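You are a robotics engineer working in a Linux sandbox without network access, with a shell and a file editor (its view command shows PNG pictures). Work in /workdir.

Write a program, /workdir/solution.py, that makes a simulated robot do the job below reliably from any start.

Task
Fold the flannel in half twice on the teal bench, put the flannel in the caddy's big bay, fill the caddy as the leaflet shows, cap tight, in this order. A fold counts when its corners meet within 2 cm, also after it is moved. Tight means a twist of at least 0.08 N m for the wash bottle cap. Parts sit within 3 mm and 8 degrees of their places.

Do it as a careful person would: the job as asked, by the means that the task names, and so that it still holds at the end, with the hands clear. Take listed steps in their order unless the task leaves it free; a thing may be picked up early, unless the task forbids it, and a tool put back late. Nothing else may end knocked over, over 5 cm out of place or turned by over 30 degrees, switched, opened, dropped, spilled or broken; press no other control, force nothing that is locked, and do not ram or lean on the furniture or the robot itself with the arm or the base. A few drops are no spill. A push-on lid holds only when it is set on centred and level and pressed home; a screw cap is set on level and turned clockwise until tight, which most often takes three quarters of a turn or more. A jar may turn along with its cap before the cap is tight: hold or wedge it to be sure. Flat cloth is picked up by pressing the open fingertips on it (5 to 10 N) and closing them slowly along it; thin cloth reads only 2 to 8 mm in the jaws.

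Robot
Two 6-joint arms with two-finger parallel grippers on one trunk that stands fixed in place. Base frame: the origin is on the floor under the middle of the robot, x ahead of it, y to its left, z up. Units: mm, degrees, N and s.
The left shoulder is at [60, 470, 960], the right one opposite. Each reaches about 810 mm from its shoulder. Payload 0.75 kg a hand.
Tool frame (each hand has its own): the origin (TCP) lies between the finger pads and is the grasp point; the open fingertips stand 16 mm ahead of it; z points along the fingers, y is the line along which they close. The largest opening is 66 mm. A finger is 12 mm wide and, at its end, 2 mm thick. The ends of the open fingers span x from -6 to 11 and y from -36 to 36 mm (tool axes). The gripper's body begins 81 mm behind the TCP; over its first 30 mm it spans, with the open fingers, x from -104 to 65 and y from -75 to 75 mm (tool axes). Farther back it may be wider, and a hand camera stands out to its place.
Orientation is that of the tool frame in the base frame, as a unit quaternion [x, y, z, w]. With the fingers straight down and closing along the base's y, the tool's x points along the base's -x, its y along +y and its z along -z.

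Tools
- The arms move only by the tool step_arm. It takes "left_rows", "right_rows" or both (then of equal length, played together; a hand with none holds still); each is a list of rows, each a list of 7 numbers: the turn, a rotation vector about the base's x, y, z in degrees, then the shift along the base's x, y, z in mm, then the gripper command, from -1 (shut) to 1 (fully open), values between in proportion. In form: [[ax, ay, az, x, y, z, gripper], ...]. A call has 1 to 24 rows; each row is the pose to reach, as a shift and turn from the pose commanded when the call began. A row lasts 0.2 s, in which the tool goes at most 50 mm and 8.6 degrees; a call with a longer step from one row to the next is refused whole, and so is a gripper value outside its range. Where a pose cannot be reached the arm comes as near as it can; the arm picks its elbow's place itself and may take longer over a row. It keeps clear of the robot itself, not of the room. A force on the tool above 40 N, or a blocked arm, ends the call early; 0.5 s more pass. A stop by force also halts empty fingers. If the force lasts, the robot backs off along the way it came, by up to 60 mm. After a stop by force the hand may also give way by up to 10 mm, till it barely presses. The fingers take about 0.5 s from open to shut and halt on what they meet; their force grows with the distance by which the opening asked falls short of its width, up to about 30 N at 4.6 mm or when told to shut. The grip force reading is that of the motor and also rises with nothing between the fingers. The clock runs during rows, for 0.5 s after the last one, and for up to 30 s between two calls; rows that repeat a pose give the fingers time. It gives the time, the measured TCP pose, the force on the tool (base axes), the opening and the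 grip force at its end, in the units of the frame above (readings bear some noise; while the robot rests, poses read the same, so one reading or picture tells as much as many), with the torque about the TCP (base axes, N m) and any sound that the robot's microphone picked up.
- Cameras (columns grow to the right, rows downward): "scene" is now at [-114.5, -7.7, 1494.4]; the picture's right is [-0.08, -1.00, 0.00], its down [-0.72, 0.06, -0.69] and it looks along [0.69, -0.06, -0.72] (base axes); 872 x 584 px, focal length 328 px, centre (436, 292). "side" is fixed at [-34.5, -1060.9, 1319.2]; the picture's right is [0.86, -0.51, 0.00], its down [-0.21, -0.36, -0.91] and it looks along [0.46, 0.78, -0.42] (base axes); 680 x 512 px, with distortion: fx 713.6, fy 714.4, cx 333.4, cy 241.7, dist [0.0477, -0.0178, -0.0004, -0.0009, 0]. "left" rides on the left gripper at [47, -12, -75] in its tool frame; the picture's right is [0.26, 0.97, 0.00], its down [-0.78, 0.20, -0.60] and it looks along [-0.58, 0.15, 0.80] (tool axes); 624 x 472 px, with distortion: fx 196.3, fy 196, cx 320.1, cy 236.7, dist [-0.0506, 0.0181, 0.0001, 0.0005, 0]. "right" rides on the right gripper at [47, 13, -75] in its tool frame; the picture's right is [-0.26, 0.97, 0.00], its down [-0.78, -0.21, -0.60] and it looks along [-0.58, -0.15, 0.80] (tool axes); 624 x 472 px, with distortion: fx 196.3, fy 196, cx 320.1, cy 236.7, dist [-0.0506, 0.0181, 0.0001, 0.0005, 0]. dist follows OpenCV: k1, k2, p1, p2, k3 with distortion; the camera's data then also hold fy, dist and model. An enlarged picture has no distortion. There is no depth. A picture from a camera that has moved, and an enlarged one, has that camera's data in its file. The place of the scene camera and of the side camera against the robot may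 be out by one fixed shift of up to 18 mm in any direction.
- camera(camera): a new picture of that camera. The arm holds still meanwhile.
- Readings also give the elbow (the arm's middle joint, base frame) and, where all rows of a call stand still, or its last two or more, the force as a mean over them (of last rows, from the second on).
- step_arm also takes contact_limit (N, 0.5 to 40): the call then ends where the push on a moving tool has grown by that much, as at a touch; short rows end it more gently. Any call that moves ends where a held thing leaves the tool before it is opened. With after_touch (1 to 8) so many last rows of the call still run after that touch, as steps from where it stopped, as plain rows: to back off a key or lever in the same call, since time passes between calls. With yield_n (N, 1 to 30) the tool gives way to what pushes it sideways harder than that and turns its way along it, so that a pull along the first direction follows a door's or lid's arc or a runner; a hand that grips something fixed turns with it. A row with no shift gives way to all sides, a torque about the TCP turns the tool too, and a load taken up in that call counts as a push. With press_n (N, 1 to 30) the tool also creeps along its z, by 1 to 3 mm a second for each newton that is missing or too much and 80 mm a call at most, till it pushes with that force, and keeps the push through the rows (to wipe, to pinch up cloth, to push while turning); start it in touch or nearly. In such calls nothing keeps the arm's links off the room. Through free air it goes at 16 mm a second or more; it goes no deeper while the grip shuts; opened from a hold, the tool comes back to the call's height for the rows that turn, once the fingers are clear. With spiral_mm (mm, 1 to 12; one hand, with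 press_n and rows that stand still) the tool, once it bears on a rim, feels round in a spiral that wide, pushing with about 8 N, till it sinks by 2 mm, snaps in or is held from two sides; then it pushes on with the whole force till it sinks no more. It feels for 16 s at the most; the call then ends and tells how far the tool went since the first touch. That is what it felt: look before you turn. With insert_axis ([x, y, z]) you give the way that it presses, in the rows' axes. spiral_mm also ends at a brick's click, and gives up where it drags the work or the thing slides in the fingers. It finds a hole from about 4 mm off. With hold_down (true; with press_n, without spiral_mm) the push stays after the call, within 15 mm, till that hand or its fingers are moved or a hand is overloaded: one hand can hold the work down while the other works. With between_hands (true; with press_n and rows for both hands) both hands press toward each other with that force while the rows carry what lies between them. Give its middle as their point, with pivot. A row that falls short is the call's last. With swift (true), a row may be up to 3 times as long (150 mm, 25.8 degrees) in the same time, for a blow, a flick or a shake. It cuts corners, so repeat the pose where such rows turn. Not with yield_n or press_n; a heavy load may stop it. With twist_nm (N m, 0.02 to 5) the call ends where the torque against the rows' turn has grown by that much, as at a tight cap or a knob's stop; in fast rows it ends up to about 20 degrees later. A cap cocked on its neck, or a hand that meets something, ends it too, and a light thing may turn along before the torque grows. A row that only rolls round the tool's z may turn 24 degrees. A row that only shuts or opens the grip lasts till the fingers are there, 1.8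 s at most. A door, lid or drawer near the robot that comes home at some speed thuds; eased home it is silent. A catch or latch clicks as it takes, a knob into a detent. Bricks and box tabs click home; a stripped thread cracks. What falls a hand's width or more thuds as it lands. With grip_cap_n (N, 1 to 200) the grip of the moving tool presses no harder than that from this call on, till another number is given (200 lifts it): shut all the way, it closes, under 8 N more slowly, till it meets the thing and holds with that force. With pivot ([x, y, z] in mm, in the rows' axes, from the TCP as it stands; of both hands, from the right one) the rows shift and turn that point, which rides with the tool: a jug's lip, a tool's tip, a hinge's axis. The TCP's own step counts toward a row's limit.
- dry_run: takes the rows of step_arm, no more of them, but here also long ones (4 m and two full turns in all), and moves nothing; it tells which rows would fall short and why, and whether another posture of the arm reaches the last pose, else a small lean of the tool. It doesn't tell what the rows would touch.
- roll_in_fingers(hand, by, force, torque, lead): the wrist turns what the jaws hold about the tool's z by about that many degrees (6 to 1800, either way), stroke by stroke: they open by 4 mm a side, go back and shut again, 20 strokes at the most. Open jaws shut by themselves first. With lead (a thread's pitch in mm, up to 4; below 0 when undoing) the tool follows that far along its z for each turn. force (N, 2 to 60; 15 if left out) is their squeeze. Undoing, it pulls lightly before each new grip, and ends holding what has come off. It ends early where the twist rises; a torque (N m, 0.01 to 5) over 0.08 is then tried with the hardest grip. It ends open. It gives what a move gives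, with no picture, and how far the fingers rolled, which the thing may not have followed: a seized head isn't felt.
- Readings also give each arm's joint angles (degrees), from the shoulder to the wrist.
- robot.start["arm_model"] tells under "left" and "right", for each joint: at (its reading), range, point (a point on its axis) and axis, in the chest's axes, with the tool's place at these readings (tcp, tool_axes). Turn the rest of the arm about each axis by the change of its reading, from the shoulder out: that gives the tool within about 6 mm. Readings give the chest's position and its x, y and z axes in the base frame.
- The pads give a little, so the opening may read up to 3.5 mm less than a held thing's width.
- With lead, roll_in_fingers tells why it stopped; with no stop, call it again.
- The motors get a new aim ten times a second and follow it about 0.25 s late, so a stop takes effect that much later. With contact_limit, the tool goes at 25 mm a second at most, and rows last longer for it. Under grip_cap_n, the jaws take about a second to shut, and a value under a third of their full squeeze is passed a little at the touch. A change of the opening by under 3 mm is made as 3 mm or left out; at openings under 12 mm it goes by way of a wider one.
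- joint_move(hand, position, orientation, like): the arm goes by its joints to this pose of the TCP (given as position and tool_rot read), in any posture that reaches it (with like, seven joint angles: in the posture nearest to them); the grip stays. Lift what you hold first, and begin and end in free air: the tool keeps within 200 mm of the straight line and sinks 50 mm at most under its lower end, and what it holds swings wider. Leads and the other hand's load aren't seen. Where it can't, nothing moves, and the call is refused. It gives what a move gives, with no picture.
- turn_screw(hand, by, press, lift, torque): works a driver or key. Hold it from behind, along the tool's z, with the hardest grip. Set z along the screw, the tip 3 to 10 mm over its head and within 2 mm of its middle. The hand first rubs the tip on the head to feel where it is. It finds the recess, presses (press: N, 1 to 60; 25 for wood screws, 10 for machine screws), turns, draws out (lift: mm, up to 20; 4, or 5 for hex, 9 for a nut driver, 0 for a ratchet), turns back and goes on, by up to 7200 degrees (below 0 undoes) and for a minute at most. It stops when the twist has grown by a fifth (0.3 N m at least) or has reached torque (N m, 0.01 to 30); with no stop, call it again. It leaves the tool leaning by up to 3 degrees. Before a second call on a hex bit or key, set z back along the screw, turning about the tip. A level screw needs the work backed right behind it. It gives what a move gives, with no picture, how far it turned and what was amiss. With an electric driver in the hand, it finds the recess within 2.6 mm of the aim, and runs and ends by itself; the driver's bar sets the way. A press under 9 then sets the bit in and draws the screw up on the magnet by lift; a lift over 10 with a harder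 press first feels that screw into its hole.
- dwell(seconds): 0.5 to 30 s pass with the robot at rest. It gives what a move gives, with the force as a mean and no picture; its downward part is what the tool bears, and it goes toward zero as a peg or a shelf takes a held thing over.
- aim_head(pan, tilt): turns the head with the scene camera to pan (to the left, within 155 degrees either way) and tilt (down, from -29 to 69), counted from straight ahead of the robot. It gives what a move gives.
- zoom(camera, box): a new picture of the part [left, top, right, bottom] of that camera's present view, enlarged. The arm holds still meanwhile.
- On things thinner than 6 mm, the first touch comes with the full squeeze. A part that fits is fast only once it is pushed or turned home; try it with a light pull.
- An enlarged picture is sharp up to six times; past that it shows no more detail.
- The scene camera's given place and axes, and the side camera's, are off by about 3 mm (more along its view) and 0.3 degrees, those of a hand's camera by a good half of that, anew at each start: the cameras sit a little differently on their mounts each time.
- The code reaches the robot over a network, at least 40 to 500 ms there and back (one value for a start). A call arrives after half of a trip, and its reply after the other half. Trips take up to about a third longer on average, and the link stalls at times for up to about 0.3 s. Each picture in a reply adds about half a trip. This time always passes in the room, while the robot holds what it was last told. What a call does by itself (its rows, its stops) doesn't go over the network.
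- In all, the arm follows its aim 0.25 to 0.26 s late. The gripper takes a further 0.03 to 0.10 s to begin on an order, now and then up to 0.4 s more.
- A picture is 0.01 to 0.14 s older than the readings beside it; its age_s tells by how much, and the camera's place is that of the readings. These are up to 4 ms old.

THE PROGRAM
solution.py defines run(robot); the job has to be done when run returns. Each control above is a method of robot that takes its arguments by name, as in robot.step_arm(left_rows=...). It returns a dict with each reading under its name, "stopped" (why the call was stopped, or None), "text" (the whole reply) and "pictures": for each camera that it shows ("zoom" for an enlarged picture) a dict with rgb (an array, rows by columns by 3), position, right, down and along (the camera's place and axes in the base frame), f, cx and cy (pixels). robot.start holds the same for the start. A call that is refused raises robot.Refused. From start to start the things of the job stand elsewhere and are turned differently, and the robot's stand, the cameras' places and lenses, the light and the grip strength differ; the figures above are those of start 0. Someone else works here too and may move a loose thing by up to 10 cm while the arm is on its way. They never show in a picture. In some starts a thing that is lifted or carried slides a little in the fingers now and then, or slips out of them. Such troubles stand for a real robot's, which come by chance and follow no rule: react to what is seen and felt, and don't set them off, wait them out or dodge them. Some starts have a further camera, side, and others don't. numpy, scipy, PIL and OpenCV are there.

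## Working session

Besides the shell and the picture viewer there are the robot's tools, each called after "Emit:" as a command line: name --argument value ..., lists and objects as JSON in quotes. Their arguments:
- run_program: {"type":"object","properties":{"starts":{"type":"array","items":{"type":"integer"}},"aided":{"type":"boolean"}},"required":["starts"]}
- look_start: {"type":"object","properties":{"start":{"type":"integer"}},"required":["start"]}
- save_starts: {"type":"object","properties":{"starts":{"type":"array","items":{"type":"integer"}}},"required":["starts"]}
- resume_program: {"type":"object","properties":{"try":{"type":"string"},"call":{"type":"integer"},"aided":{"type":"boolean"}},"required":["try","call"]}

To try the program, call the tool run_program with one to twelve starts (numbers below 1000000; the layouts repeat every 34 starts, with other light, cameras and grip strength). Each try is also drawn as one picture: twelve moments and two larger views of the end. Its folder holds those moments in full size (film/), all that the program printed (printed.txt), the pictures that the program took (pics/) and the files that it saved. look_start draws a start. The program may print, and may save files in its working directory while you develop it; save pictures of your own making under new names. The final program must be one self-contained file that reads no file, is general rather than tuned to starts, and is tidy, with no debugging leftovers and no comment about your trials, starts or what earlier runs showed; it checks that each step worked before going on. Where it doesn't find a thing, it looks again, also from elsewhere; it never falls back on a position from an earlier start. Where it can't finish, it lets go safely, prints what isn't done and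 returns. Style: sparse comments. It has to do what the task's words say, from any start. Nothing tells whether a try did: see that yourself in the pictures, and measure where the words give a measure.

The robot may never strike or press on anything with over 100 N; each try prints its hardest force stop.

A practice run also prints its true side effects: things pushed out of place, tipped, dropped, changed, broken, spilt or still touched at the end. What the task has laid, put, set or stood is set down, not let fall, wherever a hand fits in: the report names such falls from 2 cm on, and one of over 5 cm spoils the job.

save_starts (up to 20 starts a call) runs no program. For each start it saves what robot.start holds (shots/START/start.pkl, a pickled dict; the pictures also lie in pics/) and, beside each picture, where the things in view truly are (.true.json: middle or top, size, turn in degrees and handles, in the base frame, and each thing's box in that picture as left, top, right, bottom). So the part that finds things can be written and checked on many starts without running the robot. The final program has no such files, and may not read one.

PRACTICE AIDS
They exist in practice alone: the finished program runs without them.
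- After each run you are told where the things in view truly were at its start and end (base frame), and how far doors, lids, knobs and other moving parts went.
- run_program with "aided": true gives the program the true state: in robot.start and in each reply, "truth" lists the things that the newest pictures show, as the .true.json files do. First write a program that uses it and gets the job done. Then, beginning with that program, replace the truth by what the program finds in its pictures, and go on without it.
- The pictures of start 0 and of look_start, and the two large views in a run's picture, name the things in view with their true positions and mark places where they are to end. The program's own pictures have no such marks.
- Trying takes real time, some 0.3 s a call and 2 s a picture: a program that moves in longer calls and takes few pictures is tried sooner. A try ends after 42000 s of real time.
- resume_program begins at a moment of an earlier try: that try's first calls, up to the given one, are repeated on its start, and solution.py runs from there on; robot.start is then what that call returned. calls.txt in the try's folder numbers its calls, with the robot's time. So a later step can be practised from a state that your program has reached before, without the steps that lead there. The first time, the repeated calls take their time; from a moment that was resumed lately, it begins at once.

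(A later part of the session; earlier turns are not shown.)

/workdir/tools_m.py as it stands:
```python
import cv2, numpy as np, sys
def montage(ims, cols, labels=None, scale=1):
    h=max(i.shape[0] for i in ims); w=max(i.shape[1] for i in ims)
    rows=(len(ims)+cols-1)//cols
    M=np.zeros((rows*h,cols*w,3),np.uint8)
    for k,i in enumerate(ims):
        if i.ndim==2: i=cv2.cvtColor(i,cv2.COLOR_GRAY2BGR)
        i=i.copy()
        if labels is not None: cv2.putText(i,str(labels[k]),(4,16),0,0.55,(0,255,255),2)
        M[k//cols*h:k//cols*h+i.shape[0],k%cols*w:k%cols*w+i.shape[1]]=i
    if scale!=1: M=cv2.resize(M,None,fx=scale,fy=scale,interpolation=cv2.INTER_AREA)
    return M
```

```bash
cd /workdir; cat src/q_fold.py
```

```text
# ---------------------------------------------------------------- folding

TURNED_OVER = pose(R=np.diag([-1.0, 1.0, -1.0]))
TURNED_ROUND = pose(R=np.diag([-1.0, -1.0, 1.0]))
# For so many layers: the jaws' opening, how far in from the left and right they pinch, their forward tilt, their push.
PINCHES = {1: (36, (26, 26), 1, 5), 2: (48, (16, 26), 3, 7)}
# For the left and right end of the edge that is laid: how far it will unroll from the hand; its aim, ahead and to the
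# left of the corner below (the inner layers come to stand out); what a miss weighs.
LAYS = {1: ((50, 43), [(-1, 5, 0), (3, 5, 0)], [(1, 1), (1, 0)]),
        2: ((31, 31), [(0, 3, 0), (-4, 3, 0)], [(0.2, 0.2), (1, 1)])}


def tip_pose(arm, p, yaw=0.0, width=0.0, lean=10.0, dip=0.0):
    """The hand turned to the other one, jaws along yaw, its nearer fingertip at p (z from the bench).
    It leans further, and then tips forward, as far as its reach demands."""
    side = np.sign(arm.shoulder[1])
    for total in np.arange(lean, 85):
        over = min(total, max(lean, 35))
        R = rot(np.cross(toward(yaw), UP) * (dip + total - over) * DEG) @ hand_pose(p, yaw - 90 * side, over)[:3, :3]
        T = pose(p + UP * (BENCH + 6 * np.sin(over * DEG)), R) @ pose((-4, side * width / 2, -TIP))
        if arm.stretch(T) < -8:
            break
    return T


def level_pose(arm, p, facing, lean=0.0):
    """The middle between the fingertips at p (z from the bench), leaning toward facing, and more if the reach demands."""
    for lean in np.arange(lean, 60, 0.5):
        T = hand_pose(p + UP * (BENCH + 6 * np.sin(lean * DEG)), facing, lean) @ pose((-4, 0, -TIP))
        if arm.stretch(T) < -10:
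            break
    return T


def above(p, height):
    return np.asarray(p) * (1, 1, 0) + height * UP


class Folding(Parts):
    """Folds the flannel with both hands, always from its near edge to its far one, in a lane beside the caddy."""

    def __init__(self, robot):
        super().__init__(robot)
        self.pattern = self.hold = None

    @property
    def lane(self):
        """The near edge before a fold, the far edge after it, and the right edge."""
        x, y = self.caddy[:2, 3]
        return max(292, x - 155), min(max(450, x - 10), 410 - 1.1 * y), y + 143

    def flannel(self):
        """With the hands out of the way: a view of the flannel on the bench, and its outline."""
        self.park_both()
        low, high = self.caddy[:3, 3] + vec(-240, 60, 0), self.caddy[:3, 3] + vec(260, 700, 0)
        view = self.scene(box_corners(low, high))
        view.hide(apply(self.caddy, box_corners((-165, -103, 0), (165, 103, RIM))), 2)
        view.hide(apply(self.leaflet, PAGE * (1, 1, 0.94) + 18 * UP), 0)
        points = flannel_points(view, low, high, 2)
        if len(points) < 8000:
            raise Trouble("the flannel was not found")
        outline = Outline(points if len(points) > 70000 else flannel_points(view, low, high, 5))
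        note('outline', outline.corners[:, :2].round().tolist(), 2 * outline.half[:2], outline.yaw); cloth_note(self, view, 'flannel', seen=outline.corners)  #dev
        return view, outline

    # Hands on the cloth

    def poses(self, points, yaw=0.0, share=25.0, **shape):
        """Poses for the hands at these points. Close together they lean apart, the right one by share at least."""
        poses = {arm: tip_pose(arm, p, yaw, **shape) for arm, p in points.items()}
        if len(points) == 2 and norm(points[self.left] - points[self.right]) < 200:
            poses[self.right] = tip_pose(self.right, points[self.right], yaw, lean=share, **shape)
            lean = np.degrees(np.arcsin(poses[self.right][:3, 2] @ toward(yaw + 90)))
            poses[self.left] = tip_pose(self.left, points[self.left], yaw, lean=max(64 - lean, 20), **shape)
        return poses

    def move(self, stops, speed, yaw=0.0, trim=False, arms=None, **shape):
        poses = [self.poses(points, yaw, **shape) for points in stops]
        go({arm: [P[arm] for P in poses] for arm in arms or stops[0]}, speed=speed, width=shape.get("width"), trim=trim)

    def hover(self, points, yaw=0.0, **shape):
        for arm, T in self.poses(points, yaw, **shape).items():
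            self.travel(T, arm=arm, width=shape.get("width", 0))

    def press(self, arms, drop, force, tries=5):
        """Lowers the hands by drop and presses down with about this force, until they are raised again."""
        free = {arm: np.clip(arm.value("wrist_force")[2], 1.5, 6) for arm in arms}
        more = dict.fromkeys(arms, force)
        for lower in [drop] + [0] * (tries - 1):
            for arm in more:
                arm.push += more[arm]
            if lower:
                go({arm: [shifted(arm.aim, -UP * lower)] for arm in more}, speed=30)
            else:
                play({arm: ([arm.holding(arm.goal)], arm.grip) for arm in more})
            short = {arm: force + free[arm] - arm.value("wrist_force")[2] for arm in more}
            note('  press', [(a.side, '%.1f push %.1f f %.1f' % (tip_height(a), a.push, force - short[a]), a.value('wrist_force')[:2]) for a in more])  #dev
            more = {arm: max(min(short[arm], force), (580 / norm((arm.aim[:3, 3] - arm.shoulder)[:2])) ** 2)
                    for arm in more if short[arm] > force / 5}
            if not more:
                break

    def tow(self, arm, spot, shift):
        """Pulls the flannel along by a spot near its leading edge, under the shut fingertips."""
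        T = hand_pose(above(spot, BENCH + 2), heading(shift), 20) @ pose((-4, 0, -TIP))
        self.travel(shifted(T, 40 * UP), arm=arm, width=0)
        arm.go(shifted(T, 10 * UP), speed=80)
        self.press([arm], 10, 8)
        arm.go(shifted(arm.aim, shift), speed=40)
        note('  towed', shift, arm.value('wrist_force'), tip_height(arm))  #dev
        arm.go(shifted(arm.aim, 50 * UP), speed=80)

    def slide(self, outline, end, spots):
        """Drags the folded flannel to this pose under the shut fingertips, set on these spots of it.
        Where the leaflet leaves too little room, the hands draw it back, or draw it up into a wave."""
        def least(T):
            return apply(T, SQUARE * outline.half).min(0) * vec(1, 1, 0)

        change = gap(end, outline.T)
        bound = np.minimum(least(outline.T), least(end))
        path = [nudged(outline.T, change * s) for s in np.linspace(0, 1, int(norm(change * vec(1, 1, 0, 0, 0, 190)) / 25) + 2)]
        path = [shifted(T, np.maximum(bound - least(T), 0)) for T in path]

        def at(T, height):
            rim = apply(T, lattice(-outline.half, outline.half * (1, 1, 0), 10))
            local = apply(inv(self.leaflet), rim) * (1 / self.leaflet[0, 0], 1, 0)
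            over = max(np.minimum(local[:, 0] + 8, 1.5 * (255 - local[:, 1])).max(), 0) * (T is not path[0])
            points = {arm: above(apply(T, spot), height) for arm, spot in spots.items()}
            return {arm: p - toward(0) * np.clip(p[0] - 304, 0, over) for arm, p in points.items()}

        self.hover(at(path[0], 40))
        self.move([at(path[0], 12)], 80)
        self.press(spots, 11, 5)
        self.move([at(T, 1) for T in path[1:]], 70)
        note('  slid', [(a.side, a.value('wrist_force')) for a in spots])  #dev
        self.move([at(path[-1], 50)], 80)

    def corner(self, arm, guess, ahead, inward, layers, inset=14, within=30):
        view = arm.look(widened(guess[None], 35 + max(within, 30)))
        view.hide(apply(self.caddy, box_corners((-165, -103, 0), (165, 103, RIM))), 6)
        seen = corner_in(view, guess, ahead, inward, 1.5 * layers, inset, within)
        note('  corner', arm.side, seen if seen is None else (seen[:2], (seen - guess)[:2])); keep_view(view, what='corner', guess=guess, seen=seen)  #dev
        return seen

    def gather(self, arms):
        """Shuts the pressing fingers slowly. Returns False if a stop cut that short."""
        try:
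            set_widths(arms, 0, int(arms[0].width / 13) + 1)
        except Stopped:
            return False
        return True

    def pinch(self, outline, layers):
        """Pinches up the near edge, with all its layers, by its two corners.
        Returns False if it is no longer where the outline has it."""
        (width, insets, dip, force), yaw = PINCHES[layers], outline.yaw
        ahead, inward = toward(yaw), {self.left: toward(yaw - 90), self.right: toward(yaw + 90)}
        corners, inset, missing = dict(zip(self.hands, outline.corners)), dict(zip(self.hands, insets)), self.hands

        def at(height, forward=0.0):
            return {arm: above(corners[arm] + inset[arm] * inward[arm] + (forward - 5.5) * ahead, height) for arm in self.hands}

        def left_behind(arm):
            seen = self.corner(arm, corners[arm], ahead, inward[arm], layers)
            return seen is not None and (seen - corners[arm]) @ (ahead + inward[arm]) < 20

        self.hover(at(40), yaw, width=width, dip=dip)
        for attempt in range(6):
            for arm in missing:
                seen = self.corner(arm, corners[arm], ahead, inward[arm], layers, inset[arm])
                if not attempt and (seen is None or norm(seen - corners[arm]) > 16):
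                    return False
                corners[arm] = corners[arm] if seen is None else seen
            self.move([at(7 + layers)], 60, yaw, True, missing, width=width, dip=dip)
            self.press(missing, 7 + layers, force + min(attempt, 3))
            note('  tips', [(a.side, apply(a.T, (4, -np.sign(a.shoulder[1]) * width / 2, TIP)) - at(BENCH)[a]) for a in missing])  #dev
            if self.gather(missing):
                note('  shut', self.left.width, self.right.width)  #dev
                self.move([at(35, width / 2 + 8)], 60, yaw)
                missing = [arm for arm in self.hands if arm.width < 1.1 * min(layers, 2) or layers > 1 and left_behind(arm)]
                note('  pinched', self.left.width, self.right.width, [a.side for a in missing])  #dev
                if not missing:
                    self.hold = norm(corners[self.left] - corners[self.right]) / 2 - vec(*insets)
                    return True
                self.move([at(4 + 2 * layers, width / 2 + 8)], 50, yaw)
            set_widths(missing, width, 2)
            self.move([at(40)], 60, yaw, False, missing, width=width, dip=dip)
        raise Trouble("the flannel could not be pinched up")

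    def apart(self, middle, yaw=0.0, lifts=(0, 0)):
        return {arm: middle + toward(yaw + 90) * out + UP * lift for arm, out, lift in zip(self.hands, self.hold * (1, -1), lifts)}

    def far_corners(self, marks, doubts, layers):
        """Corrects the marks of the far corners that lie on the bench, each by no more than its doubt, which then shrinks."""
        for k, (arm, way) in enumerate(zip(self.hands, (-90, 90))):
            seen = self.corner(arm, marks[k], toward(180), toward(way), layers, within=doubts[k])
            if seen is not None:
                marks[k], doubts[k] = (marks[k] + seen) / 2 if doubts[k] < 10 else seen, 8

    def draw_back(self, outline, layers, corners):
        """Draws the held flannel into the lane. Returns the marks of its far corners, and their doubts."""
        _, far, edge = self.lane
        track, cramp, lifts = edge + outline.half[1] - 3, max(450 - far, 0), np.zeros(2)
        for _ in range(2):
            self.move([self.apart(vec(far - back + cramp, track, height + cramp), lifts=lifts)
                       for back, height in ((190, 85), (232, 100))], 90)
            self.move([self.apart(vec(far - 130, track, 92))], 80)
            marks, doubts = above(corners + (far - HALF, track, 0), BENCH), [55, 55]
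            self.far_corners(marks, doubts, layers)
            lifts = np.clip(marks[:, 0] - far, 0, 35)
            if lifts.max() < 12:
                break
        return marks, doubts

    def laid_ends(self, marks, layers, turned, patch, ends):
        """Where the ends of the held edge will lie once it unrolls: roughly by the crease, then finely by the pattern."""
        middle, frame = marks.mean(0), flat_pose(*marks.mean(0)[:2], heading(marks[0] - marks[1]) - 90)
        view = self.scene(widened(np.r_[marks, marks - (HALF + 10, 0, 0)], 30))
        local = apply(inv(frame), flannel_points(view, middle - (220, 170, 0), middle + (0, 170, 0), 7))
        crease = np.median([local[np.abs(local[:, 1] - y) < 6, 0].min(initial=0) for y in (-40, 0, 40)])
        if not -190 < crease < -100:
            raise Stopped("the flannel did not follow the hands")
        guess = laid_on(ends, marks + UP * 5 * layers + frame[:3, 0] * (2 * crease + 288), turned) @ turned
        T, score = self.pattern.find(view, guess, *patch)
        note('  crease', crease, score, gap(T, guess)[:2]); cloth_note(self, view, 'over', marks=marks, ends=apply(T, ends), lines=apply(T, self.pattern.patch(*patch)))  #dev
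        return apply(T if score > 0.45 else guess, ends)

    def fold(self, outline, layers, turned, patch, ends):
        """Lays the held edge on the far one, and anew while it misses. turned: the pose of the pattern on the turned
        part if all were exact; patch: the bounds of a piece that will lie flat; ends: the two ends of the held edge."""
        (bites, spare, weights), low = map(np.array, LAYS[layers]), 7 + 4 * layers
        marks, doubts = self.draw_back(outline, layers, apply(turned, ends))
        yaw = heading(marks[0] - marks[1]) - 90
        ahead, points = toward(yaw), self.apart(above((marks + spare).mean(0), low), yaw)
        points = {arm: points[arm] - ahead * bite for arm, bite in zip(self.hands, bites)}

        def arc(*stops):
            return [{arm: above(p - ahead * back, height) for arm, p in points.items()} for back, height in stops]

        for left in (4, 3, 2, 1, 0):
            self.move(arc((45, 80), (17, 52), (4, 28), (0, low)), 70, yaw)
            self.far_corners(marks, doubts, layers)
            at = self.laid_ends(marks, layers, turned, patch, ends)
            hinge, misses = at.mean(0) - ahead * HALF, (marks + spare - at)[:, :2] * weights
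            ways = (np.stack([np.tile(ahead, (2, 1)), np.cross(UP, at - hinge)], -1)[:, :2] * weights[..., None]).reshape(4, 2)
            slip, turn = np.linalg.lstsq(ways, misses.ravel(), rcond=None)[0]
            note('  over', (marks + spare - at)[:, :2].round(1).tolist(), slip, turn / DEG)  #dev
            if not left or np.abs(ways @ (slip, turn)).max() < (2.8 if left > 1 else 4):
                break
            self.move(arc((25, 50), (70, 88)), 80, yaw)
            points = {arm: p + ahead * slip * 1.15 + np.cross(UP, p - hinge) * turn * 0.8 for arm, p in points.items()}
        checkpoint(self, 'over%d' % layers)  #dev
        self.unroll(points, at, yaw, 3 + 3 * layers)
        cloth_note(self, self.scene(widened(marks, 30)), 'unrolled')  #dev

    def unroll(self, points, ends, yaw, height):
        """Opens the jaws forward from where the nearer fingers are, so that the edge unrolls, and strokes it out to its ends."""
        widths, ahead = vec(12, 22, 34, 50), toward(yaw)
        poses = [self.poses(points, yaw, width=width) for width in widths]
        play({arm: (arm.commands([P[arm] for P in poses]), arm.grip_for(widths)) for arm in self.hands})
        points = {arm: above(points[arm] + ahead * ((end - points[arm]) @ ahead - 8), height) for arm, end in zip(self.hands, ends)}
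        self.move([points], 50, yaw, width=44, dip=8)
        self.press(self.hands, 5, 4, 2)
        self.move([{arm: above(p, 35) for arm, p in points.items()}], 80, yaw, width=44, dip=8)

    def first_fold(self, outline):
        """Tows the open flannel if its near corners are cramped or far to reach, or else folds it."""
        lack = max(self.left.error[6] + 265, self.caddy[0, 3] - 195) - outline.corners[:2, 0].min()
        beyond = min(norm((outline.corners[1] - self.right.shoulder)[:2]) - 625, outline.corners[1:3, 1].min() - self.caddy[1, 3] - 125)
        if lack > 0:
            self.tow(self.left, apply(outline.T, (125, np.clip(12 * outline.yaw, -50, 110), 0)), toward(0) * (lack + 12))
        elif beyond > 18:
            self.tow(self.left, apply(outline.T, (-30, -130, 0)), toward(-90) * beyond)
        elif self.pinch(outline, 1):
            self.fold(outline, 1, TURNED_OVER, ((-85, -200), (-15, 200)), self.pattern.corners[:2])
            checkpoint(self, 'fold1')  #dev

    def second_fold(self, outline):
        """Turns the halved flannel lengthwise into the lane, with its crease to the left, or else folds it again."""
        near, _, edge = self.lane
        crosswise = outline.half[0] < outline.half[1]
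        if crosswise or abs(outline.yaw) > 15 or norm(outline.corners[:2].mean(0)[:2] - (near, edge + HALF / 2)) > 35:
            spots = apply(flat_pose(0, 0, 90 * crosswise, 0), [(110, 52, 0), (-130, -55, 0)])
            self.slide(outline, flat_pose(near + HALF, edge + HALF / 2, -4 - 90 * crosswise), dict(zip(self.hands, spots)))
            checkpoint(self, 'turned')  #dev
        elif self.pinch(outline, 2):
            turned = flat_pose(0, HALF / 2, -90, 0) @ TURNED_OVER @ TURNED_ROUND
            self.fold(outline, 2, turned, ((15, -85), (200, -15)), np.array([self.pattern.middles[1], self.pattern.corners[2]]))
            checkpoint(self, 'fold2')  #dev

    def fold_twice(self):
        """Looks at the flannel before each step, and goes by the size that it has."""
        for _ in range(14):
            view, outline = self.flannel()
            try:
                if outline.measures(HALF, HALF, 28):
                    return
                if outline.measures(2 * HALF + 8, 2 * HALF + 8, 22):
                    outline.complete()
                    self.pattern = self.pattern or Pattern(view, outline)
                    self.first_fold(outline)
                elif self.pattern and outline.measures(HALF, 2 * HALF, 32):
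                    self.second_fold(outline)
                else:
                    raise Trouble("the flannel does not lie flat and square")
            except Stopped as stop:
                note('STOPPED', stop)  #dev
                self.let_be()
        raise Trouble("the flannel could not be taken by its corners")

    # Into the bay

    @property
    def bay(self):
        return self.caddy @ pose(above(BAY, 0))

    def packet(self):
        """With the hands out of the way: the outline of the folded flannel, in the bay or beside it,
        and by how many quarter turns its loose corners, where the red hems meet, come to lie at the far left."""
        self.park_both()
        low, high = self.bay[:3, 3] + vec(-300, -115, 0), self.bay[:3, 3] + vec(135, 450, 0)
        view = self.scene(box_corners(low, high))
        rim = apply(self.caddy, lattice((-160, -114, RIM), (-40, -86, RIM), 2))
        wood = np.percentile(view.pick(redness(view), view.project(rim)), 86)
        points = flannel_points(view, low, high, 12, np.clip(1.28 * wood, 0.5, 0.68))
        if len(points) < 8000:
            raise Trouble("the flannel was not found")
        outline, red = Outline(points), view.pick(redness(view), view.project(points + 12 * UP))
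        view.hide(np.r_[points[::40], points[::40] + 30 * UP], 8)
        self.follow_caddy(view)
        hems = apply(inv(outline.T), points[red >= np.percentile(red, 95)]).mean(0)
        note('packet', wood, apply(inv(self.bay), outline.corners)[:, :2].round().tolist(), 2 * outline.half[:2], outline.yaw, heading(hems)); cloth_note(self, view, 'packet', seen=outline.corners)  #dev
        return outline, round(wrap(45 - heading(hems)) / 90)

    def draw_in(self, start, end, lean=0.0):
        """Drags the packet within the bay under the right fingertips, which press on it at start."""
        shares = np.linspace(0, 1, int(norm(end - start) / 30) + 2)[1:]
        self.right.go(*(level_pose(self.right, above(start + (end - start) * s, 11), 78, lean * (1 - s)) for s in shares), speed=50)
        self.right.go(shifted(self.right.aim, 45 * UP), speed=60)

    def centre(self, outline):
        """Draws the packet, which is mostly inside the bay, to its middle."""
        arm, middle = self.right, apply(inv(self.bay), outline.corners.mean(0))
        start = middle + vec(0, min(40 - middle[1], 0), 0)
        start, end = apply(self.bay, [start, start - middle])
        self.travel(level_pose(arm, above(start, 60), 78), width=30)
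        arm.go(level_pose(arm, above(start, 25), 78), speed=80, trim=True)
        self.press([arm], 14, 6)
        self.draw_in(start, end)

    def beside_bay(self):
        """Where the packet waits to cross the wall: nearer to the robot if the reach demands it."""
        for x in range(-4, -45, -4):
            if max(norm((apply(self.bay, (x + dx, y, 0)) - arm.shoulder)[:2])
                   for arm, dx, y in ((self.left, 40, 130), (self.right, 0, 155))) < 715:
                break
        return self.bay @ pose((x, 221, 0))

    def cross_wall(self, outline):
        """The left hand presses the corners together and pushes, while the right one lifts the crease over the wall.
        Then the right one strokes back the top layer, which has run ahead, presses on all layers and draws them in."""
        left, right = self.hands
        ahead, inward = toward(outline.yaw), toward(outline.yaw + 90)
        pin, crease = outline.corners[3] - 36 * ahead - 26 * inward, outline.corners[1:3].mean(0) + 12 * inward
        way = self.bay[:3, 1] * (131 - apply(inv(self.bay), pin)[1])
        pin = pin - ahead * np.clip(1.4 * (norm((pin + way - left.shoulder)[:2]) - 718), 0, 40)
        facings = {left: left.bearing(pin + way) - 10, right: right.bearing(crease) + 10}

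        def at(arm, p, height):
            return level_pose(arm, above(p, height), facings[arm], 38 if arm is left else 30)

        self.travel(at(left, pin, 50), arm=left, width=30)
        self.travel(at(right, crease, 50), arm=right, width=42)
        go({left: [at(left, pin, 16)], right: [at(right, crease, 15)]}, speed=60, trim=True)
        self.press(self.hands, 13, 6, 3)
        if not self.gather([right]):
            return
        right.go(at(right, crease + 8 * inward, 30), at(right, crease + 20 * inward, 52), speed=50)
        note('  crease', right.width)  #dev
        if right.width < 1.2:
            return
        go({left: [at(left, pin + way * s, 3) for s in (0.55, 1)],
            right: [at(right, crease + way * s + slack * inward, height) for s, slack, height in ((0.55, 20, 52), (1, 12, 30))]}, speed=50)
        right.set_width(42, 3)
        start = apply(self.bay, (apply(inv(self.bay), crease)[0] + 12, 79, 0))
        landing = [level_pose(right, above(start - back * self.bay[:3, 1], height), 78, 37) for back, height in ((27, 45), (27, 34), (0, 14))]
        right.go(shifted(right.aim, 22 * UP), speed=60)
        go({left: [at(left, pin + way + 17 * inward, 3)], right: landing[:1]}, speed=50)
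        checkpoint(self, 'draped')  #dev
        right.go(landing[1], speed=50, trim=True)
        right.go(landing[2], speed=30)
        self.press([right], 3, 6, 3)
        cloth_note(self, self.scene(widened(outline.corners, 90)), 'pressed')  #dev
        left.go(shifted(left.aim, 50 * UP), speed=60)
        self.draw_in(start, apply(self.bay, (12, -58, 0)), 37)

    def stow(self):
        """Turns the packet's crease toward the caddy, and brings the packet over the wall into the bay."""
        for _ in range(10):
            (outline, quarters), beside = self.packet(), self.beside_bay()
            local, miss = apply(inv(self.bay), outline.points), gap(outline.T, beside)
            if (np.abs(local[:, :2]) < (92, 95)).mean(0).min() > 0.995:
                checkpoint(self, 'stowed')  #dev
                return
            try:
                if np.percentile(local[:, 1], 20) < 45:
                    self.centre(outline)
                elif quarters:
                    spot = 62 * toward(30 if quarters > 0 else 100)
                    end = flat_pose(*outline.T[:2, 3], np.copysign(90, quarters))
                    self.slide(outline, end, {self.left: spot, self.right: -spot})
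                elif np.abs(miss / vec(15, 10, 1, 1, 1, 8 * DEG)).max() > 1:
                    self.slide(outline, beside, {self.left: vec(30, 50, 0), self.right: vec(-45, -45, 0)})
                else:
                    checkpoint(self, 'beside')  #dev
                    self.cross_wall(outline)
            except Stopped as stop:
                note('STOPPED', stop)  #dev
            self.let_be()
        raise Trouble("the flannel could not be brought into the bay")

    def let_be(self):
        """Opens the hands that pinch the flannel, close over it, and raises them."""
        for arm in self.hands:
            if arm.width < 20 and arm.aim[2, 3] < BENCH + 130:
                arm.go(shifted(arm.aim, UP * min(BENCH + 42 - arm.aim[2, 3], 0)), speed=50)
                arm.set_width(46, 2)
            self.rise(arm, 80)
```

```bash
cd /workdir; cat src/f_flannel.py src/y_job.py src/z_main.py src/m_bench.py; cat dev/red2.py; cat dev/harness.py
```

```text
# ---------------------------------------------------------------- seeing the flannel

HALF = 151.5
SQUARE = np.array([[-1, 1, 0], [-1, -1, 0], [1, -1, 0], [1, 1, 0]], float)


def redness(view):
    way, strength, _ = tones(view)
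    return strength * np.cos(way * DEG)


def cream(view, near):
    """How much each pixel looks like one of the flannel's cream lines."""
    way, _, light = tones(view)
    red, ridge = redness(view), light - cv2.GaussianBlur(light, (0, 0), 7 * view.scale(near))
    return (np.clip(np.minimum(red - 0.24, 0.66 - red) / 0.08, 0, 1) * np.clip(ridge / 0.12, 0, 1)
            * (way < -12) * ~view.hidden).astype(np.float32)


def flannel_points(view, low, high, height, least=0.45, step=1.0):
    """The points of the bench's plan that the flannel covers within these bounds."""
    plan = Plan(low, high, step)
    red, valid = plan.warp(view, BENCH + height, redness(view))
    labels, count = ndimage.label(closed(ndimage.binary_opening((red > least) & valid), 7 / step))
    sizes = np.bincount(labels.ravel())[1:]
    points = plan.xy[labels == sizes.argmax() + 1] if count else np.zeros((0, 2))
    return np.c_[points, np.full(len(points), BENCH)]


class Outline:
    """The flannel's outline: its pose, half sizes, and corners from near left round by near right."""

    def __init__(self, points):
        middle, size, turn = cv2.minAreaRect(points[:, :2].astype(np.float32))
        local = apply(inv(flat_pose(*middle, wrap(turn, 90))), points)
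        self.points, self.half = points, np.ptp(local, axis=0) / 2
        self.corners = points[(local @ SQUARE.T).argmax(0)]

    @property
    def yaw(self):
        near_left, near_right, far_right, far_left = self.corners
        return heading(far_left + far_right - near_left - near_right + np.cross(near_left + far_left - near_right - far_right, UP))

    @property
    def T(self):
        return flat_pose(*self.corners.mean(0)[:2], self.yaw)

    def measures(self, short, long, within):
        return np.abs(2 * np.sort(self.half[:2]) - (short, long)).max() < within

    def complete(self):
        """Makes up, from the other three, a corner of the open flannel whose tip is hidden."""
        excess = self.corners.T @ (1, -1, 1, -1)
        for k in (0, 2):
            if excess @ unit(self.corners[k - 2] - self.corners[k]) > 3:
                self.corners[k] -= excess


def laid_on(ends, marks, T):
    """The level pose that lays two ends, which have the pose T within it, on these marks."""
    ends = apply(T, ends)
    turn = flat_pose(0, 0, heading(marks[0] - marks[1]) - heading(ends[0] - ends[1]), 0)
    return pose(marks.mean(0)) @ turn @ pose(-ends.mean(0))


def corner_in(view, guess, ahead, inward, height, inset, within):
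    """Where the near edge and a side edge meet, going by their first centimetres; None if that does not show."""
    span = 40 + max(within, 30)
    points = flannel_points(view, guess - span, guess + span, height, step=0.7)
    if len(points) < 1000:
        return None
    a, b = points @ ahead, points @ inward
    tip = (a + b).argmin()
    near, side = a[np.abs(b - b[tip] - inset) < 6].min(), b[np.abs(a - a[tip] - 18) < 10].min()
    corner = ahead * near + inward * side + UP * BENCH
    beside = corner + UP * height + np.array([inset * inward - 4 * ahead, 18 * ahead - 4 * inward])
    return corner if norm(corner - guess) < within and view.sees(view.project(beside)).all() else None


class Pattern:
    """The open flannel's corners and cream lines in its own frame. They show where a layer lies, either side up."""

    def __init__(self, view, outline):
        self.T = outline.T
        plan = Plan(outline.corners.min(0), outline.corners.max(0), 2.5)
        lines = plan.xy[plan.warp(view, BENCH + 2, cream(view, outline.T[:3, 3]))[0] > 0.6]
        self.corners = apply(inv(self.T), outline.corners)
        self.lines = apply(inv(self.T), np.c_[lines, np.full(len(lines), BENCH)])
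        across = apply(inv(self.T), outline.points)
        across = across[np.abs(across[:, 0]) < 8, 1]
        self.middles = np.array([[0, across.max(), 0], [0, across.min(), 0]])

    def patch(self, low, high):
        lines = self.lines[((self.lines[:, :2] > low) & (self.lines[:, :2] < high)).all(1)]
        return lines[::len(lines) // 400 + 1]

    def find(self, view, guess, low, high, reach=22.0):
        """The pose, near guess, of the flat patch between these bounds, and how much of its lines shows there."""
        points = apply(guess, self.patch(low, high))
        middle = points.mean(0)
        like = cv2.GaussianBlur(cream(view, middle), (0, 0), 1.5 * view.scale(middle))
        best, step = np.zeros(3), vec(reach, reach, 8 * DEG)
        for count in (6, 2, 2, 2, 2):
            step = step / count
            draws = best + lattice((-count,) * 3, (count,) * 3, 1) * step
            turned = (points - middle)[:, :2] @ (1, 1j) * np.exp(1j * draws[:, 2:]) + draws[:, :2] @ [[1], [1j]]
            pixels = view.project(middle + np.stack([turned.real, turned.imag, np.zeros(turned.shape)], -1))
            scores = (view.pick(like, pixels) * view.sees(pixels, 0)).mean(1)
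            best = draws[scores.argmax()]
        return pose(middle + np.r_[best[:2], 0], rot(UP * best[2])) @ pose(-middle) @ guess, float(scores.max())
# ---------------------------------------------------------------- the job

class Job(Folding):
    def steps(self):
        return [("make out the bench", self.get_ready), ("fold the flannel twice", self.fold_twice),
                ("put it in the big bay", self.stow), ("fill the caddy", self.fill), ("screw the cap on tight", self.cap_bottle)]

    def attempt(self, step):
        """Runs a step. Returns what kept it from working, if anything did."""
        try:
            step()
        except (Trouble, self.robot.Refused, ValueError, np.linalg.LinAlgError) as trouble:
            note('TROUBLE', traceback.format_exc())  #dev
            return trouble
        return None

    def do(self, steps):
        for k, (_, step) in enumerate(steps):
            trouble = self.attempt(step)
            if trouble:
                print(f"Not done: {'; '.join(name for name, _ in steps[k:])} ({trouble})")
                break
        for step in (self.unload, self.let_be, self.park_both):
            self.attempt(step)
def run(robot):
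    job = Job(robot)
    job.do(job.steps())
# ---------------------------------------------------------------- getting to know the bench

class Bench:
    """The two arms and the scene camera, brought into one frame by way of the caddy."""

    def __init__(self, robot):
        self.robot = robot
        self.hands = self.left, self.right = Arm(robot, "left"), Arm(robot, "right")
        self.scene_fix = np.eye(4)
        self.caddy = self.area = self.leaflet = None

    def scene(self, around=None):
        """A scene picture, enlarged about these points if any are given."""
        if around is None:
            view = self.wide = View(self.robot.camera(camera="scene")["pictures"]["scene"])
        else:
            self.wide.T = self.scene_fix @ self.wide.told
            view = View(self.robot.zoom(camera="scene", box=self.wide.box_about(around))["pictures"]["zoom"])
        view.T = self.scene_fix @ view.told
        return view

    def rise(self, arm, height):
        if arm.aim[2, 3] < BENCH + height - 10:
            arm.go(arm.raised(arm.aim, height))
        arm.sync()

    def park(self, arm):
        side = np.sign(arm.shoulder[1])
        target = hand_pose(arm.shoulder + vec(270, -20 * side, 80), 0)
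        self.rise(arm, 170)
        if norm(gap(target, arm.T)[:3]) > 40:
            arm.swing(target)

    def park_both(self):
        for arm in self.hands:
            self.park(arm)

    def find_caddy(self):
        """Finds the caddy with the scene camera; the first sight of it fixes that camera's place."""
        self.park_both()
        for pan, tilt in ((-4, 49), (-4, 58), (-25, 49), (20, 49), (-4, 40)):
            first = self.caddy is None
            doubt = vec(12, 12, 11, 0.35 * DEG, 0.35 * DEG, 2 * DEG) if first else vec(8, 8, 1, 0.2 * DEG, 0.2 * DEG, 2 * DEG)
            self.robot.aim_head(pan=pan, tilt=tilt)
            score, rough = spot_caddy(self.scene())
            if score < 0.25:
                continue
            fit = fit_caddy(self.scene(apply(rough, OUTLINE * 1.12)), rough, np.diag(doubt ** 2))
            note('survey', score, fit.share, fit.count, fit.T[:3, 3], rotvec_of(fit.T[:3, :3]) / DEG)  #dev
            if fit.share > (0.55 if first else 0.4):
                self.caddy = flat_pose(*fit.T[:2, 3], heading(fit.T[:3, 0]))
                if first:
                    self.scene_fix, self.area = self.caddy @ inv(fit.T), self.caddy[:3, 3].copy()
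                    self.wide.T = self.scene_fix @ self.wide.told
                if self.leaflet is None:
                    self.leaflet = spot_leaflet(self.wide, self.caddy)
                if self.leaflet is not None:
                    return
        raise Trouble("the caddy and its leaflet were not found")

    def follow_caddy(self, view):
        """Brings the caddy's place up to date from a scene view, or else looks for it anew."""
        fit = fit_caddy(view, self.caddy, np.diag(vec(4, 4, 1, 0.2 * DEG, 0.2 * DEG, 1.5 * DEG) ** 2))
        note('follow', fit.share, fit.count, gap(fit.T, self.caddy) / vec(1, 1, 1, DEG, DEG, DEG))  #dev
        if fit.share < 0.55:
            return self.find_caddy()
        self.caddy = flat_pose(*fit.T[:2, 3], heading(fit.T[:3, 0]))

    def sight(self, arm, view):
        """Corrects an arm's model, and the view, by the caddy in its picture."""
        M = lever(self.caddy[:3, 3] - view.eye)
        fit = fit_caddy(view, self.caddy, M @ arm.camera_cov() @ M.T)
        camera = self.caddy @ inv(fit.T) @ view.T
        note('sight', arm.side, fit.share, fit.count, gap(camera, view.T) / vec(1, 1, 1, DEG, DEG, DEG))  #dev
        if fit.share < 0.55 or fit.count < 120:
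            return False
        M = lever(view.eye - self.caddy[:3, 3])
        arm.learn(camera, M @ np.linalg.inv(fit.info + 1e-6 * np.eye(6)) @ M.T)
        view.T = camera
        return True

    def calibrate(self, arm):
        middle = apply(self.caddy, (-30, 0, 0))
        way, far = arm.bearing(middle), norm((middle - arm.shoulder)[:2])
        good = 0
        for swing, back, height, turn, lean in ((0, 140, 190, 0, 0), (16, 170, 140, 25, 0), (-16, 60, 140, -25, 20),
                                                (0, 230, 130, 0, 25), (8, 40, 150, 45, -8), (-8, 120, 220, -10, 0)):
            p = arm.shoulder + toward(way + swing) * min(far - back, 540 + 2 * lean)
            p[2] = BENCH + height
            facing = heading(middle - p)
            arm.swing(hand_pose(p, way + np.clip(wrap(facing - way) + turn, -70, 70), lean, way + swing))
            view = arm.look()
            arm.find_fingers(view)
            good += self.sight(arm, view)
            if good == 5:
                break
        return good >= 3

    def get_ready(self):
        self.find_caddy()
        for arm in self.hands:
            for _ in range(3):
                if self.calibrate(arm):
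                    break
                self.find_caddy()
            else:
                raise Trouble(f"the {arm.side} hand could not make out the caddy")
            self.park(arm)
        checkpoint(self, 'cal')  #dev
from lib import *
for r,s in [(80,7),(58,5),(54,22),(66,13),(54,6),(58,13),(66,5),(54,5)]:
    vs=[(v,k) for v,k in kept_views(r,s) if k.get('what')=='packet']
    for v,k in vs[-1:]:
        t=[t for t in truth(s) if t['name']=='record care caddy'][0]['centre']; ck=pickle.load(open(sorted(glob.glob(run_dir(r,s)+"/ck_*.pkl"),key=os.path.getmtime)[-1],"rb"))["job"]["caddy"]
        red=redness(v); pk=lambda P: v.pick(red,v.project(apply(ck,P)))
        w0=np.median(pk(lattice((-160,-100,RIM),(160,-100,RIM),4))); w=np.percentile(pk(lattice((-160,-114,RIM),(-40,-86,RIM),2)),86)
        wall=np.percentile(pk(lattice((159,-90,9),(159,90,20),2)),98)
        m=apply(ck,(66,0,0)); pts=flannel_points(v,m+vec(-300,-115,0),m+vec(135,450,0),12,np.clip(1.28*w,.5,.68)); o=Outline(pts) if len(pts) else None
        if o is None: print(r,s,"none",w0,w); continue
        f=v.pick(red,v.project(pts+12*UP))
        print(r,s,'rim %.2f band %.2f thr %.2f wall %.2f flannel'%(w0,w,1.28*w,wall),np.percentile(f,[35,50,70]),2*o.half[:2],len(pts))
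# ---- dev harness (never in the final file)
import pickle, time, base64, zlib, traceback
np.set_printoptions(linewidth=200, suppress=True, precision=2)
_NOTES = []
class Logged:
    def __init__(s, robot, first=0):
        s._r = robot; s.n = first; s.start = robot.start; s.Refused = robot.Refused; s.log = [(first, 'start', {}, s._slim(robot.start))]
        s.truth = {}; s._truth(robot.start); s.clock = robot.start.get('clock', 0)
    def _truth(s, r):
        t = r.get('truth')
        if t: s.last_truth = t
    def _slim(s, r):
        r = dict(r); r['pictures'] = {k: {a: b for a, b in p.items() if a != 'rgb'} for k, p in (r.get('pictures') or {}).items()}
        return r
    def __getattr__(s, name):
        f = getattr(s._r, name)
        def call(**kw):
            r = f(**kw); s.n += 1; s.log.append((s.n, name, kw, s._slim(r))); s._truth(r); s.clock = r.get('clock', s.clock)
            if r.get('stopped'): note('STOP', r['stopped'])
            if 'ound' in r.get('text', '') and r.get('sound'): note('SOUND', r.get('sound'))
            return r
        return call
_ROBOT = [None]
def note(*a):
    r = _ROBOT[0]
    line = ('[%d %.0fs] ' % (r.n, r.clock) if r else '') + ' '.join(('%.2f' % x) if isinstance(x, float) else str(x) for x in a)
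    _NOTES.append(line)
    if r is None: print(line)
    else:
        with open('notes.txt', 'a') as f: f.write(line + '\n')
KEPT = ('Part', 'Solid', 'Pattern')
def _plain(o):
    if isinstance(o, View): return ('__view__', {k: v for k, v in o.__dict__.items() if k not in ('rgb', 'hidden')})
    if type(o).__name__ in KEPT: return ('__obj__', type(o).__name__, _plain(o.__dict__))
    if isinstance(o, dict): return {k: _plain(v) for k, v in o.items() if k not in ('robot', 'pictures', 'dev_at')}
    if type(o) in (list, tuple): return type(o)(_plain(v) for v in o)
    if type(o).__name__ == 'Arm': return ('__arm__', o.side)
    return o
def checkpoint(job, name):
    if _ROBOT[0] is None: return
    st = dict(call=job.robot.n, job=_plain(job.__dict__), left=_plain(job.left.__dict__), right=_plain(job.right.__dict__))
    pickle.dump(st, open('ck_%s.pkl' % name, 'wb')); note('CHECKPOINT', name)
def restore(robot, st):
    job = Job.__new__(Job); arms = {side: Arm.__new__(Arm) for side in ('left', 'right')}
    def back(o):
        if type(o) is tuple and len(o) > 1 and isinstance(o[0], str):
            if o[0] == '__arm__': return arms[o[1]]
            if o[0] == '__view__':
                v = View.__new__(View); v.__dict__.update(o[1]); v.hidden = np.zeros(v.size[::-1].astype(int), bool); return v
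            if o[0] == '__obj__':
                c = globals()[o[1]]; v = c.__new__(c); v.__dict__.update(back(o[2])); return v
        if isinstance(o, dict): return {k: back(v) for k, v in o.items()}
        if type(o) in (list, tuple): return type(o)(back(v) for v in o)
        return o
    for side, a in arms.items(): a.adrift = False; a.push = 0.0; a.__dict__.update(back(st[side])); a.robot = robot
    job.__dict__.update(back(st['job'])); job.robot = robot
    job.__dict__.setdefault('area', job.caddy[:3, 3].copy())
    if isinstance(job.leaflet, Solid): job.leaflet = inv(job.leaflet.back) @ pose((-87, 0, 0))
    job.__dict__.setdefault('load', None)
    job.__dict__.setdefault('parts', [Part(name) for name in KINDS for _ in range(2 if name == 'adapter' else 1)])
    job.__dict__.setdefault('pattern', None); job.hands = job.left, job.right
    for p in job.parts: p.__dict__.setdefault('fallen', False)
    return job
def keep(name, **things):
    pickle.dump(_plain(things), open('%s.pkl' % name, 'wb'))
def keep_view(view, **more):
    if _ROBOT[0] is None: return
    d = dict(view.__dict__); d['hidden'] = zlib.compress(np.packbits(d['hidden']).tobytes()); d['jpg'] = cv2.imencode('.png', d.pop('rgb'))[1]
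    pickle.dump(dict(view=('__view__', d), truth=_ROBOT[0].__dict__.get('last_truth'), **_plain(more)), open('view_%03d.pkl' % _ROBOT[0].n, 'wb'))
def true_thing(robot, name):
    return [t for t in robot.__dict__.get('last_truth', []) if t['name'] == name]
def run(robot):
    st = pickle.loads(zlib.decompress(base64.b64decode(STATE))) if STATE else None
    robot = Logged(robot, st['call'] if st else 0); _ROBOT[0] = robot; t0 = time.time()
    try:
        experiment(restore(robot, st) if st else Job(robot))
    except Exception:
        note(traceback.format_exc()); print(traceback.format_exc()[-150:])
    note('END wall', time.time() - t0, 'cpu', time.process_time())
    pickle.dump(robot.log, open('log.pkl', 'wb'))
def tip_height(arm):
    return min(apply(arm.T, (x, y * arm.width / 2, TIP))[2] for x in (-2, 10) for y in (-1, 1)) - BENCH
def cloth_note(job, view, what, **more):
    keep_view(view, what=what, **more)
    f = true_thing(job.robot, 'flannel'); c = true_thing(job.robot, 'record care caddy')
    if c: job.off = np.r_[job.caddy[:2, 3] - c[0]['centre'][:2], 0]
    if not f: return
    P = np.array(f[0]['own_corners']) + getattr(job, 'off', 0) - UP * BENCH
    D = np.linalg.norm(P[:, None] - P[None], axis=2)
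    note('   TRUE', what, np.round(P).astype(int).tolist(), 'top', f[0]['top_z'] - BENCH, 'AB %.0f DC %.0f max %.0f' % (D[0, 3], D[1, 2], D.max()))
```

```bash
cd /workdir/dev; cat lib.py | head -60; sed -n 1,239p ../src/a_geom.py | grep -n "def \|class " ; cat ../src/e_room.py
```

```text
import sys,glob,os,json,pickle,time
sys.path.insert(0,'/workdir')
from tools_m import montage
for _f in sorted(glob.glob('/workdir/src/[a-y]_*.py')): exec(compile(open(_f).read(),_f,'exec'))
np.set_printoptions(linewidth=200,suppress=True,precision=2)
def load_pic(path):
    d=json.load(open(path[:-4]+'.json')); d['rgb']=np.ascontiguousarray(cv2.imread(path)[...,::-1]); return d
def shot(k): return pickle.load(open(f'/workdir/shots/{k}/start.pkl','rb'))
def truth(k):
    T={}
    for f in glob.glob(f'/workdir/shots/{k}/pics/*.true.json'):
        for th in json.load(open(f))['things']: T[(th['name'],tuple(th.get('centre',th.get('top'))))]=th
    return list(T.values())
def save(im,name='a'): cv2.imwrite(f'/workdir/tmp/{name}.png',im)
def bgr(a): return np.ascontiguousarray(np.clip(a,0,255).astype(np.uint8)[...,::-1])
def dots(view,px,K=2,box=None,im=None,col=(255,255,255)):
    box=np.array(box if box is not None else [0,0,*view.size]).astype(int)
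    if im is None: im=cv2.resize(bgr(view.rgb[box[1]:box[3],box[0]:box[2]]),None,fx=K,fy=K,interpolation=cv2.INTER_CUBIC)
    for u in px: cv2.circle(im,tuple(int(a) for a in (u-box[:2]+.5)*K),1,col,-1)
    return im
def note(*a): print(*a)
def load_log(run):
    d=glob.glob(f'/workdir/runs/{run:03d}_*')[0]
    return d,pickle.load(open(d+'/log.pkl','rb'))
def keep_view(*a,**k): pass
def checkpoint(*a): pass
def cloth_note(*a,**k): pass
class Fake:
    pass
def run_dir(run,start=None): return sorted(glob.glob(f'/workdir/runs/{run:03d}_*'+('start%d'%start if start is not None else '')))[0]
def kept_views(run,start=None,calls=None):
    """[(view, extras)] for keep_view() calls of a run"""
    d=run_dir(run,start); pics={}
    for f in glob.glob(d+'/pics/*.png'):
        j=json.load(open(f[:-4]+'.json')); pics[f]=j
    out=[]
    for f in sorted(glob.glob(d+'/view_*.pkl')):
        if calls is not None and int(f[-7:-4]) not in calls: continue
        k=pickle.load(open(f,'rb')); v=View.__new__(View); v.__dict__.update(k.pop('view')[1])
        if 'jpg' in v.__dict__:
            import zlib
            v.rgb=cv2.imdecode(v.__dict__.pop('jpg'),1); v.hidden=np.unpackbits(np.frombuffer(zlib.decompress(v.hidden),np.uint8))[:v.rgb[...,0].size].reshape(v.rgb.shape[:2])>0
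        if 'rgb' not in v.__dict__:
            g=min(pics,key=lambda g:norm(np.array(pics[g]['position'])-v.told[:3,3])+abs(pics[g]['f']-v.f[0])+abs(pics[g]['cx']-.5-v.c[0]))
            v.rgb=np.ascontiguousarray(cv2.imread(g)[...,::-1])
        if 'hidden' not in v.__dict__: v.hidden=np.zeros(v.rgb.shape[:2],bool)
        k['file']=f; out.append((v,k))
    return out
12:class Trouble(Exception):
16:class Stopped(Trouble):
22:def vec(*values):
26:def norm(v):
30:def unit(v):
35:def wrap(angle, period=360.0):
39:def heading(v):
43:def toward(degrees):
47:def rot(rotvec):
51:def rotvec_of(R):
59:def square_up(R):
64:def pose(p=(0, 0, 0), R=None):
72:def flat_pose(x, y, yaw=0.0, z=BENCH):
76:def inv(T):
80:def apply(T, points):
84:def nudged(T, d):
89:def shifted(T, d):
93:def gap(A, B):
98:def mean_pose(poses):
103:def lever(arm):
110:def spread(shift, turn):
114:def tilt_of(T):
118:def hand_pose(p, facing, lean=0.0, lean_to=None):
125:def facing_of(T):
129:class View:
132:    def __init__(self, picture):
143:    def eye(self):
146:    def _bend(self, x, y):
152:    def project(self, points):
159:    def rays(self, pixels):
167:    def on_plane(self, pixels, z):
171:    def sees(self, pixels, margin=5):
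175:    def scale(self, point):
179:    def pick(self, image, pixels):
183:    def box_about(self, points, margin=3):
190:    def hide(self, points, grow=3):
200:class Plan:
203:    def __init__(self, low, high, step):
208:    def world(self, cells):
211:    def cells(self, points):
214:    def warp(self, view, z, image=None):
222:    def fill(self, polygon):
228:def widened(points, margin):
232:def box_corners(low, high):
237:def ring(radius, z, count=24):
# ---------------------------------------------------------------- keeping clear

def lattice(low, high, step):
    axes = [np.linspace(a, b, int((b - a) / step + 1.6)) for a, b in zip(low, high)]
    return np.stack(np.meshgrid(*axes), -1).reshape(-1, 3)


def hand_points(width):
    """Points over the fingers and over the side of the gripper's body that faces them, in the tool frame."""
    finger = np.concatenate([lattice((-2 - 0.35 * d, 0.085 * d, TIP - d), (9 + 0.27 * d, min(3 + 0.44 * d, 28), TIP - d), 8)
                             for d in (0, 5, 10, 16, 23, 31, 40, 50, 60, 72)]) + vec(0, width / 2, 0)
    return np.concatenate([finger, finger * vec(1, -1, 1), lattice((-19, -76, -90), (19, 76, -73), 16),
                           lattice((19, -27, -90), (64, 27, -70), 14), lattice((-116, -22, -125), (-40, 22, -92), 19)])


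class Solid:
    """A prism on a rounded rectangle, along the z of T."""

    def __init__(self, T, a, b, low, high, rounding=0.0):
        self.back, self.core, self.span, self.rounding = inv(T), vec(a, b) - rounding, (low, high), rounding

    def distance(self, points):
        p = apply(self.back, points)
        out = np.abs(p[..., :2]) - self.core
        side = np.linalg.norm(np.maximum(out, 0), axis=-1) + np.minimum(out.max(-1), 0) - self.rounding
        over = np.maximum(self.span[0] - p[..., 2], p[..., 2] - self.span[1])
        return np.where((side > 0) & (over > 0), np.hypot(side, over), np.maximum(side, over))


def clearance(poses, points, solids):
    """For each pose of these points, their least distance from the solids."""
    poses = np.asarray(poses)
    moved = np.einsum("nij,pj->npi", poses[:, :3, :3], points) + poses[:, None, :3, 3]
    reach = np.linalg.norm(points, axis=1).max() + 30
    least = np.full(len(poses), 30.0)
    for solid in solids:
        near = solid.distance(poses[:, :3, 3]) < reach
        if near.any():
            least[near] = np.minimum(least[near], solid.distance(moved[near]).min(1))
    return least


def caddy_solids(caddy):
    solids = [Solid(caddy @ pose((low + high) / 2 * vec(1, 1, 0)), *(high - low)[:2] / 2, -20, high[2])
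              for low, high in SOLIDS]
    return solids + [Solid(caddy @ pose(at * vec(1, 1, 0)), radius, radius, 0, top, radius)
                     for at, radius, top in ((SHORT_PEG, 3.5, 31), (TALL_PEG, 3.5, 43), (SOCKET, 11.5, 28))]


def part_solids(kind, T):
    solids = []
    for piece in kind.pieces:
        a, b = piece[:, :2].max(0)
        solids.append(Solid(T, a, b, piece[:, 2].min(), piece[:, 2].max(), a if abs(piece[:, :2]).sum(1).max() < 1.5 * a
                            and abs(a - b) < 1 else 2))
    return solids


PAGE = box_corners((0, -210, 0), (0, 210, 297))


def spot_leaflet(view, caddy):
    """The pose of the page that leans behind the caddy, counted from the middle of its foot; None if it does not show."""
    plan = Plan(caddy[:2, 3] + (170, -300), caddy[:2, 3] + (400, 300), 3.0)
    _, strength, light = (plan.warp(view, BENCH, tone)[0] for tone in tones(view))
    white = ndimage.binary_opening(closed((light > 0) & (strength > 0.12) & (strength < 0.45), 2), iterations=2)
    labels, count = ndimage.label(white)
    sizes = ndimage.sum(white, labels, range(count + 1))
    if sizes.max() < 1000:
        return None
    points = plan.xy[labels == sizes.argmax()]
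    foot = np.array([points[points[:, 1] == y].min(0) for y in np.unique(points[:, 1])])
    lines = [(np.sum(np.abs(foot @ toward(yaw)[:2] - near) < 4), yaw, near) for yaw in range(-20, 21)
             for near in [np.percentile(foot @ toward(yaw)[:2], 15) + 1]]
    _, yaw, near = max(lines)
    turn = flat_pose(0, 0, yaw)
    local = points @ turn[:2, :2]
    end = local[local[:, 0] < near + 20, 1].min()
    return turn @ pose((near, end + 210, 0), rot((0, 27 * DEG, 0)))
```

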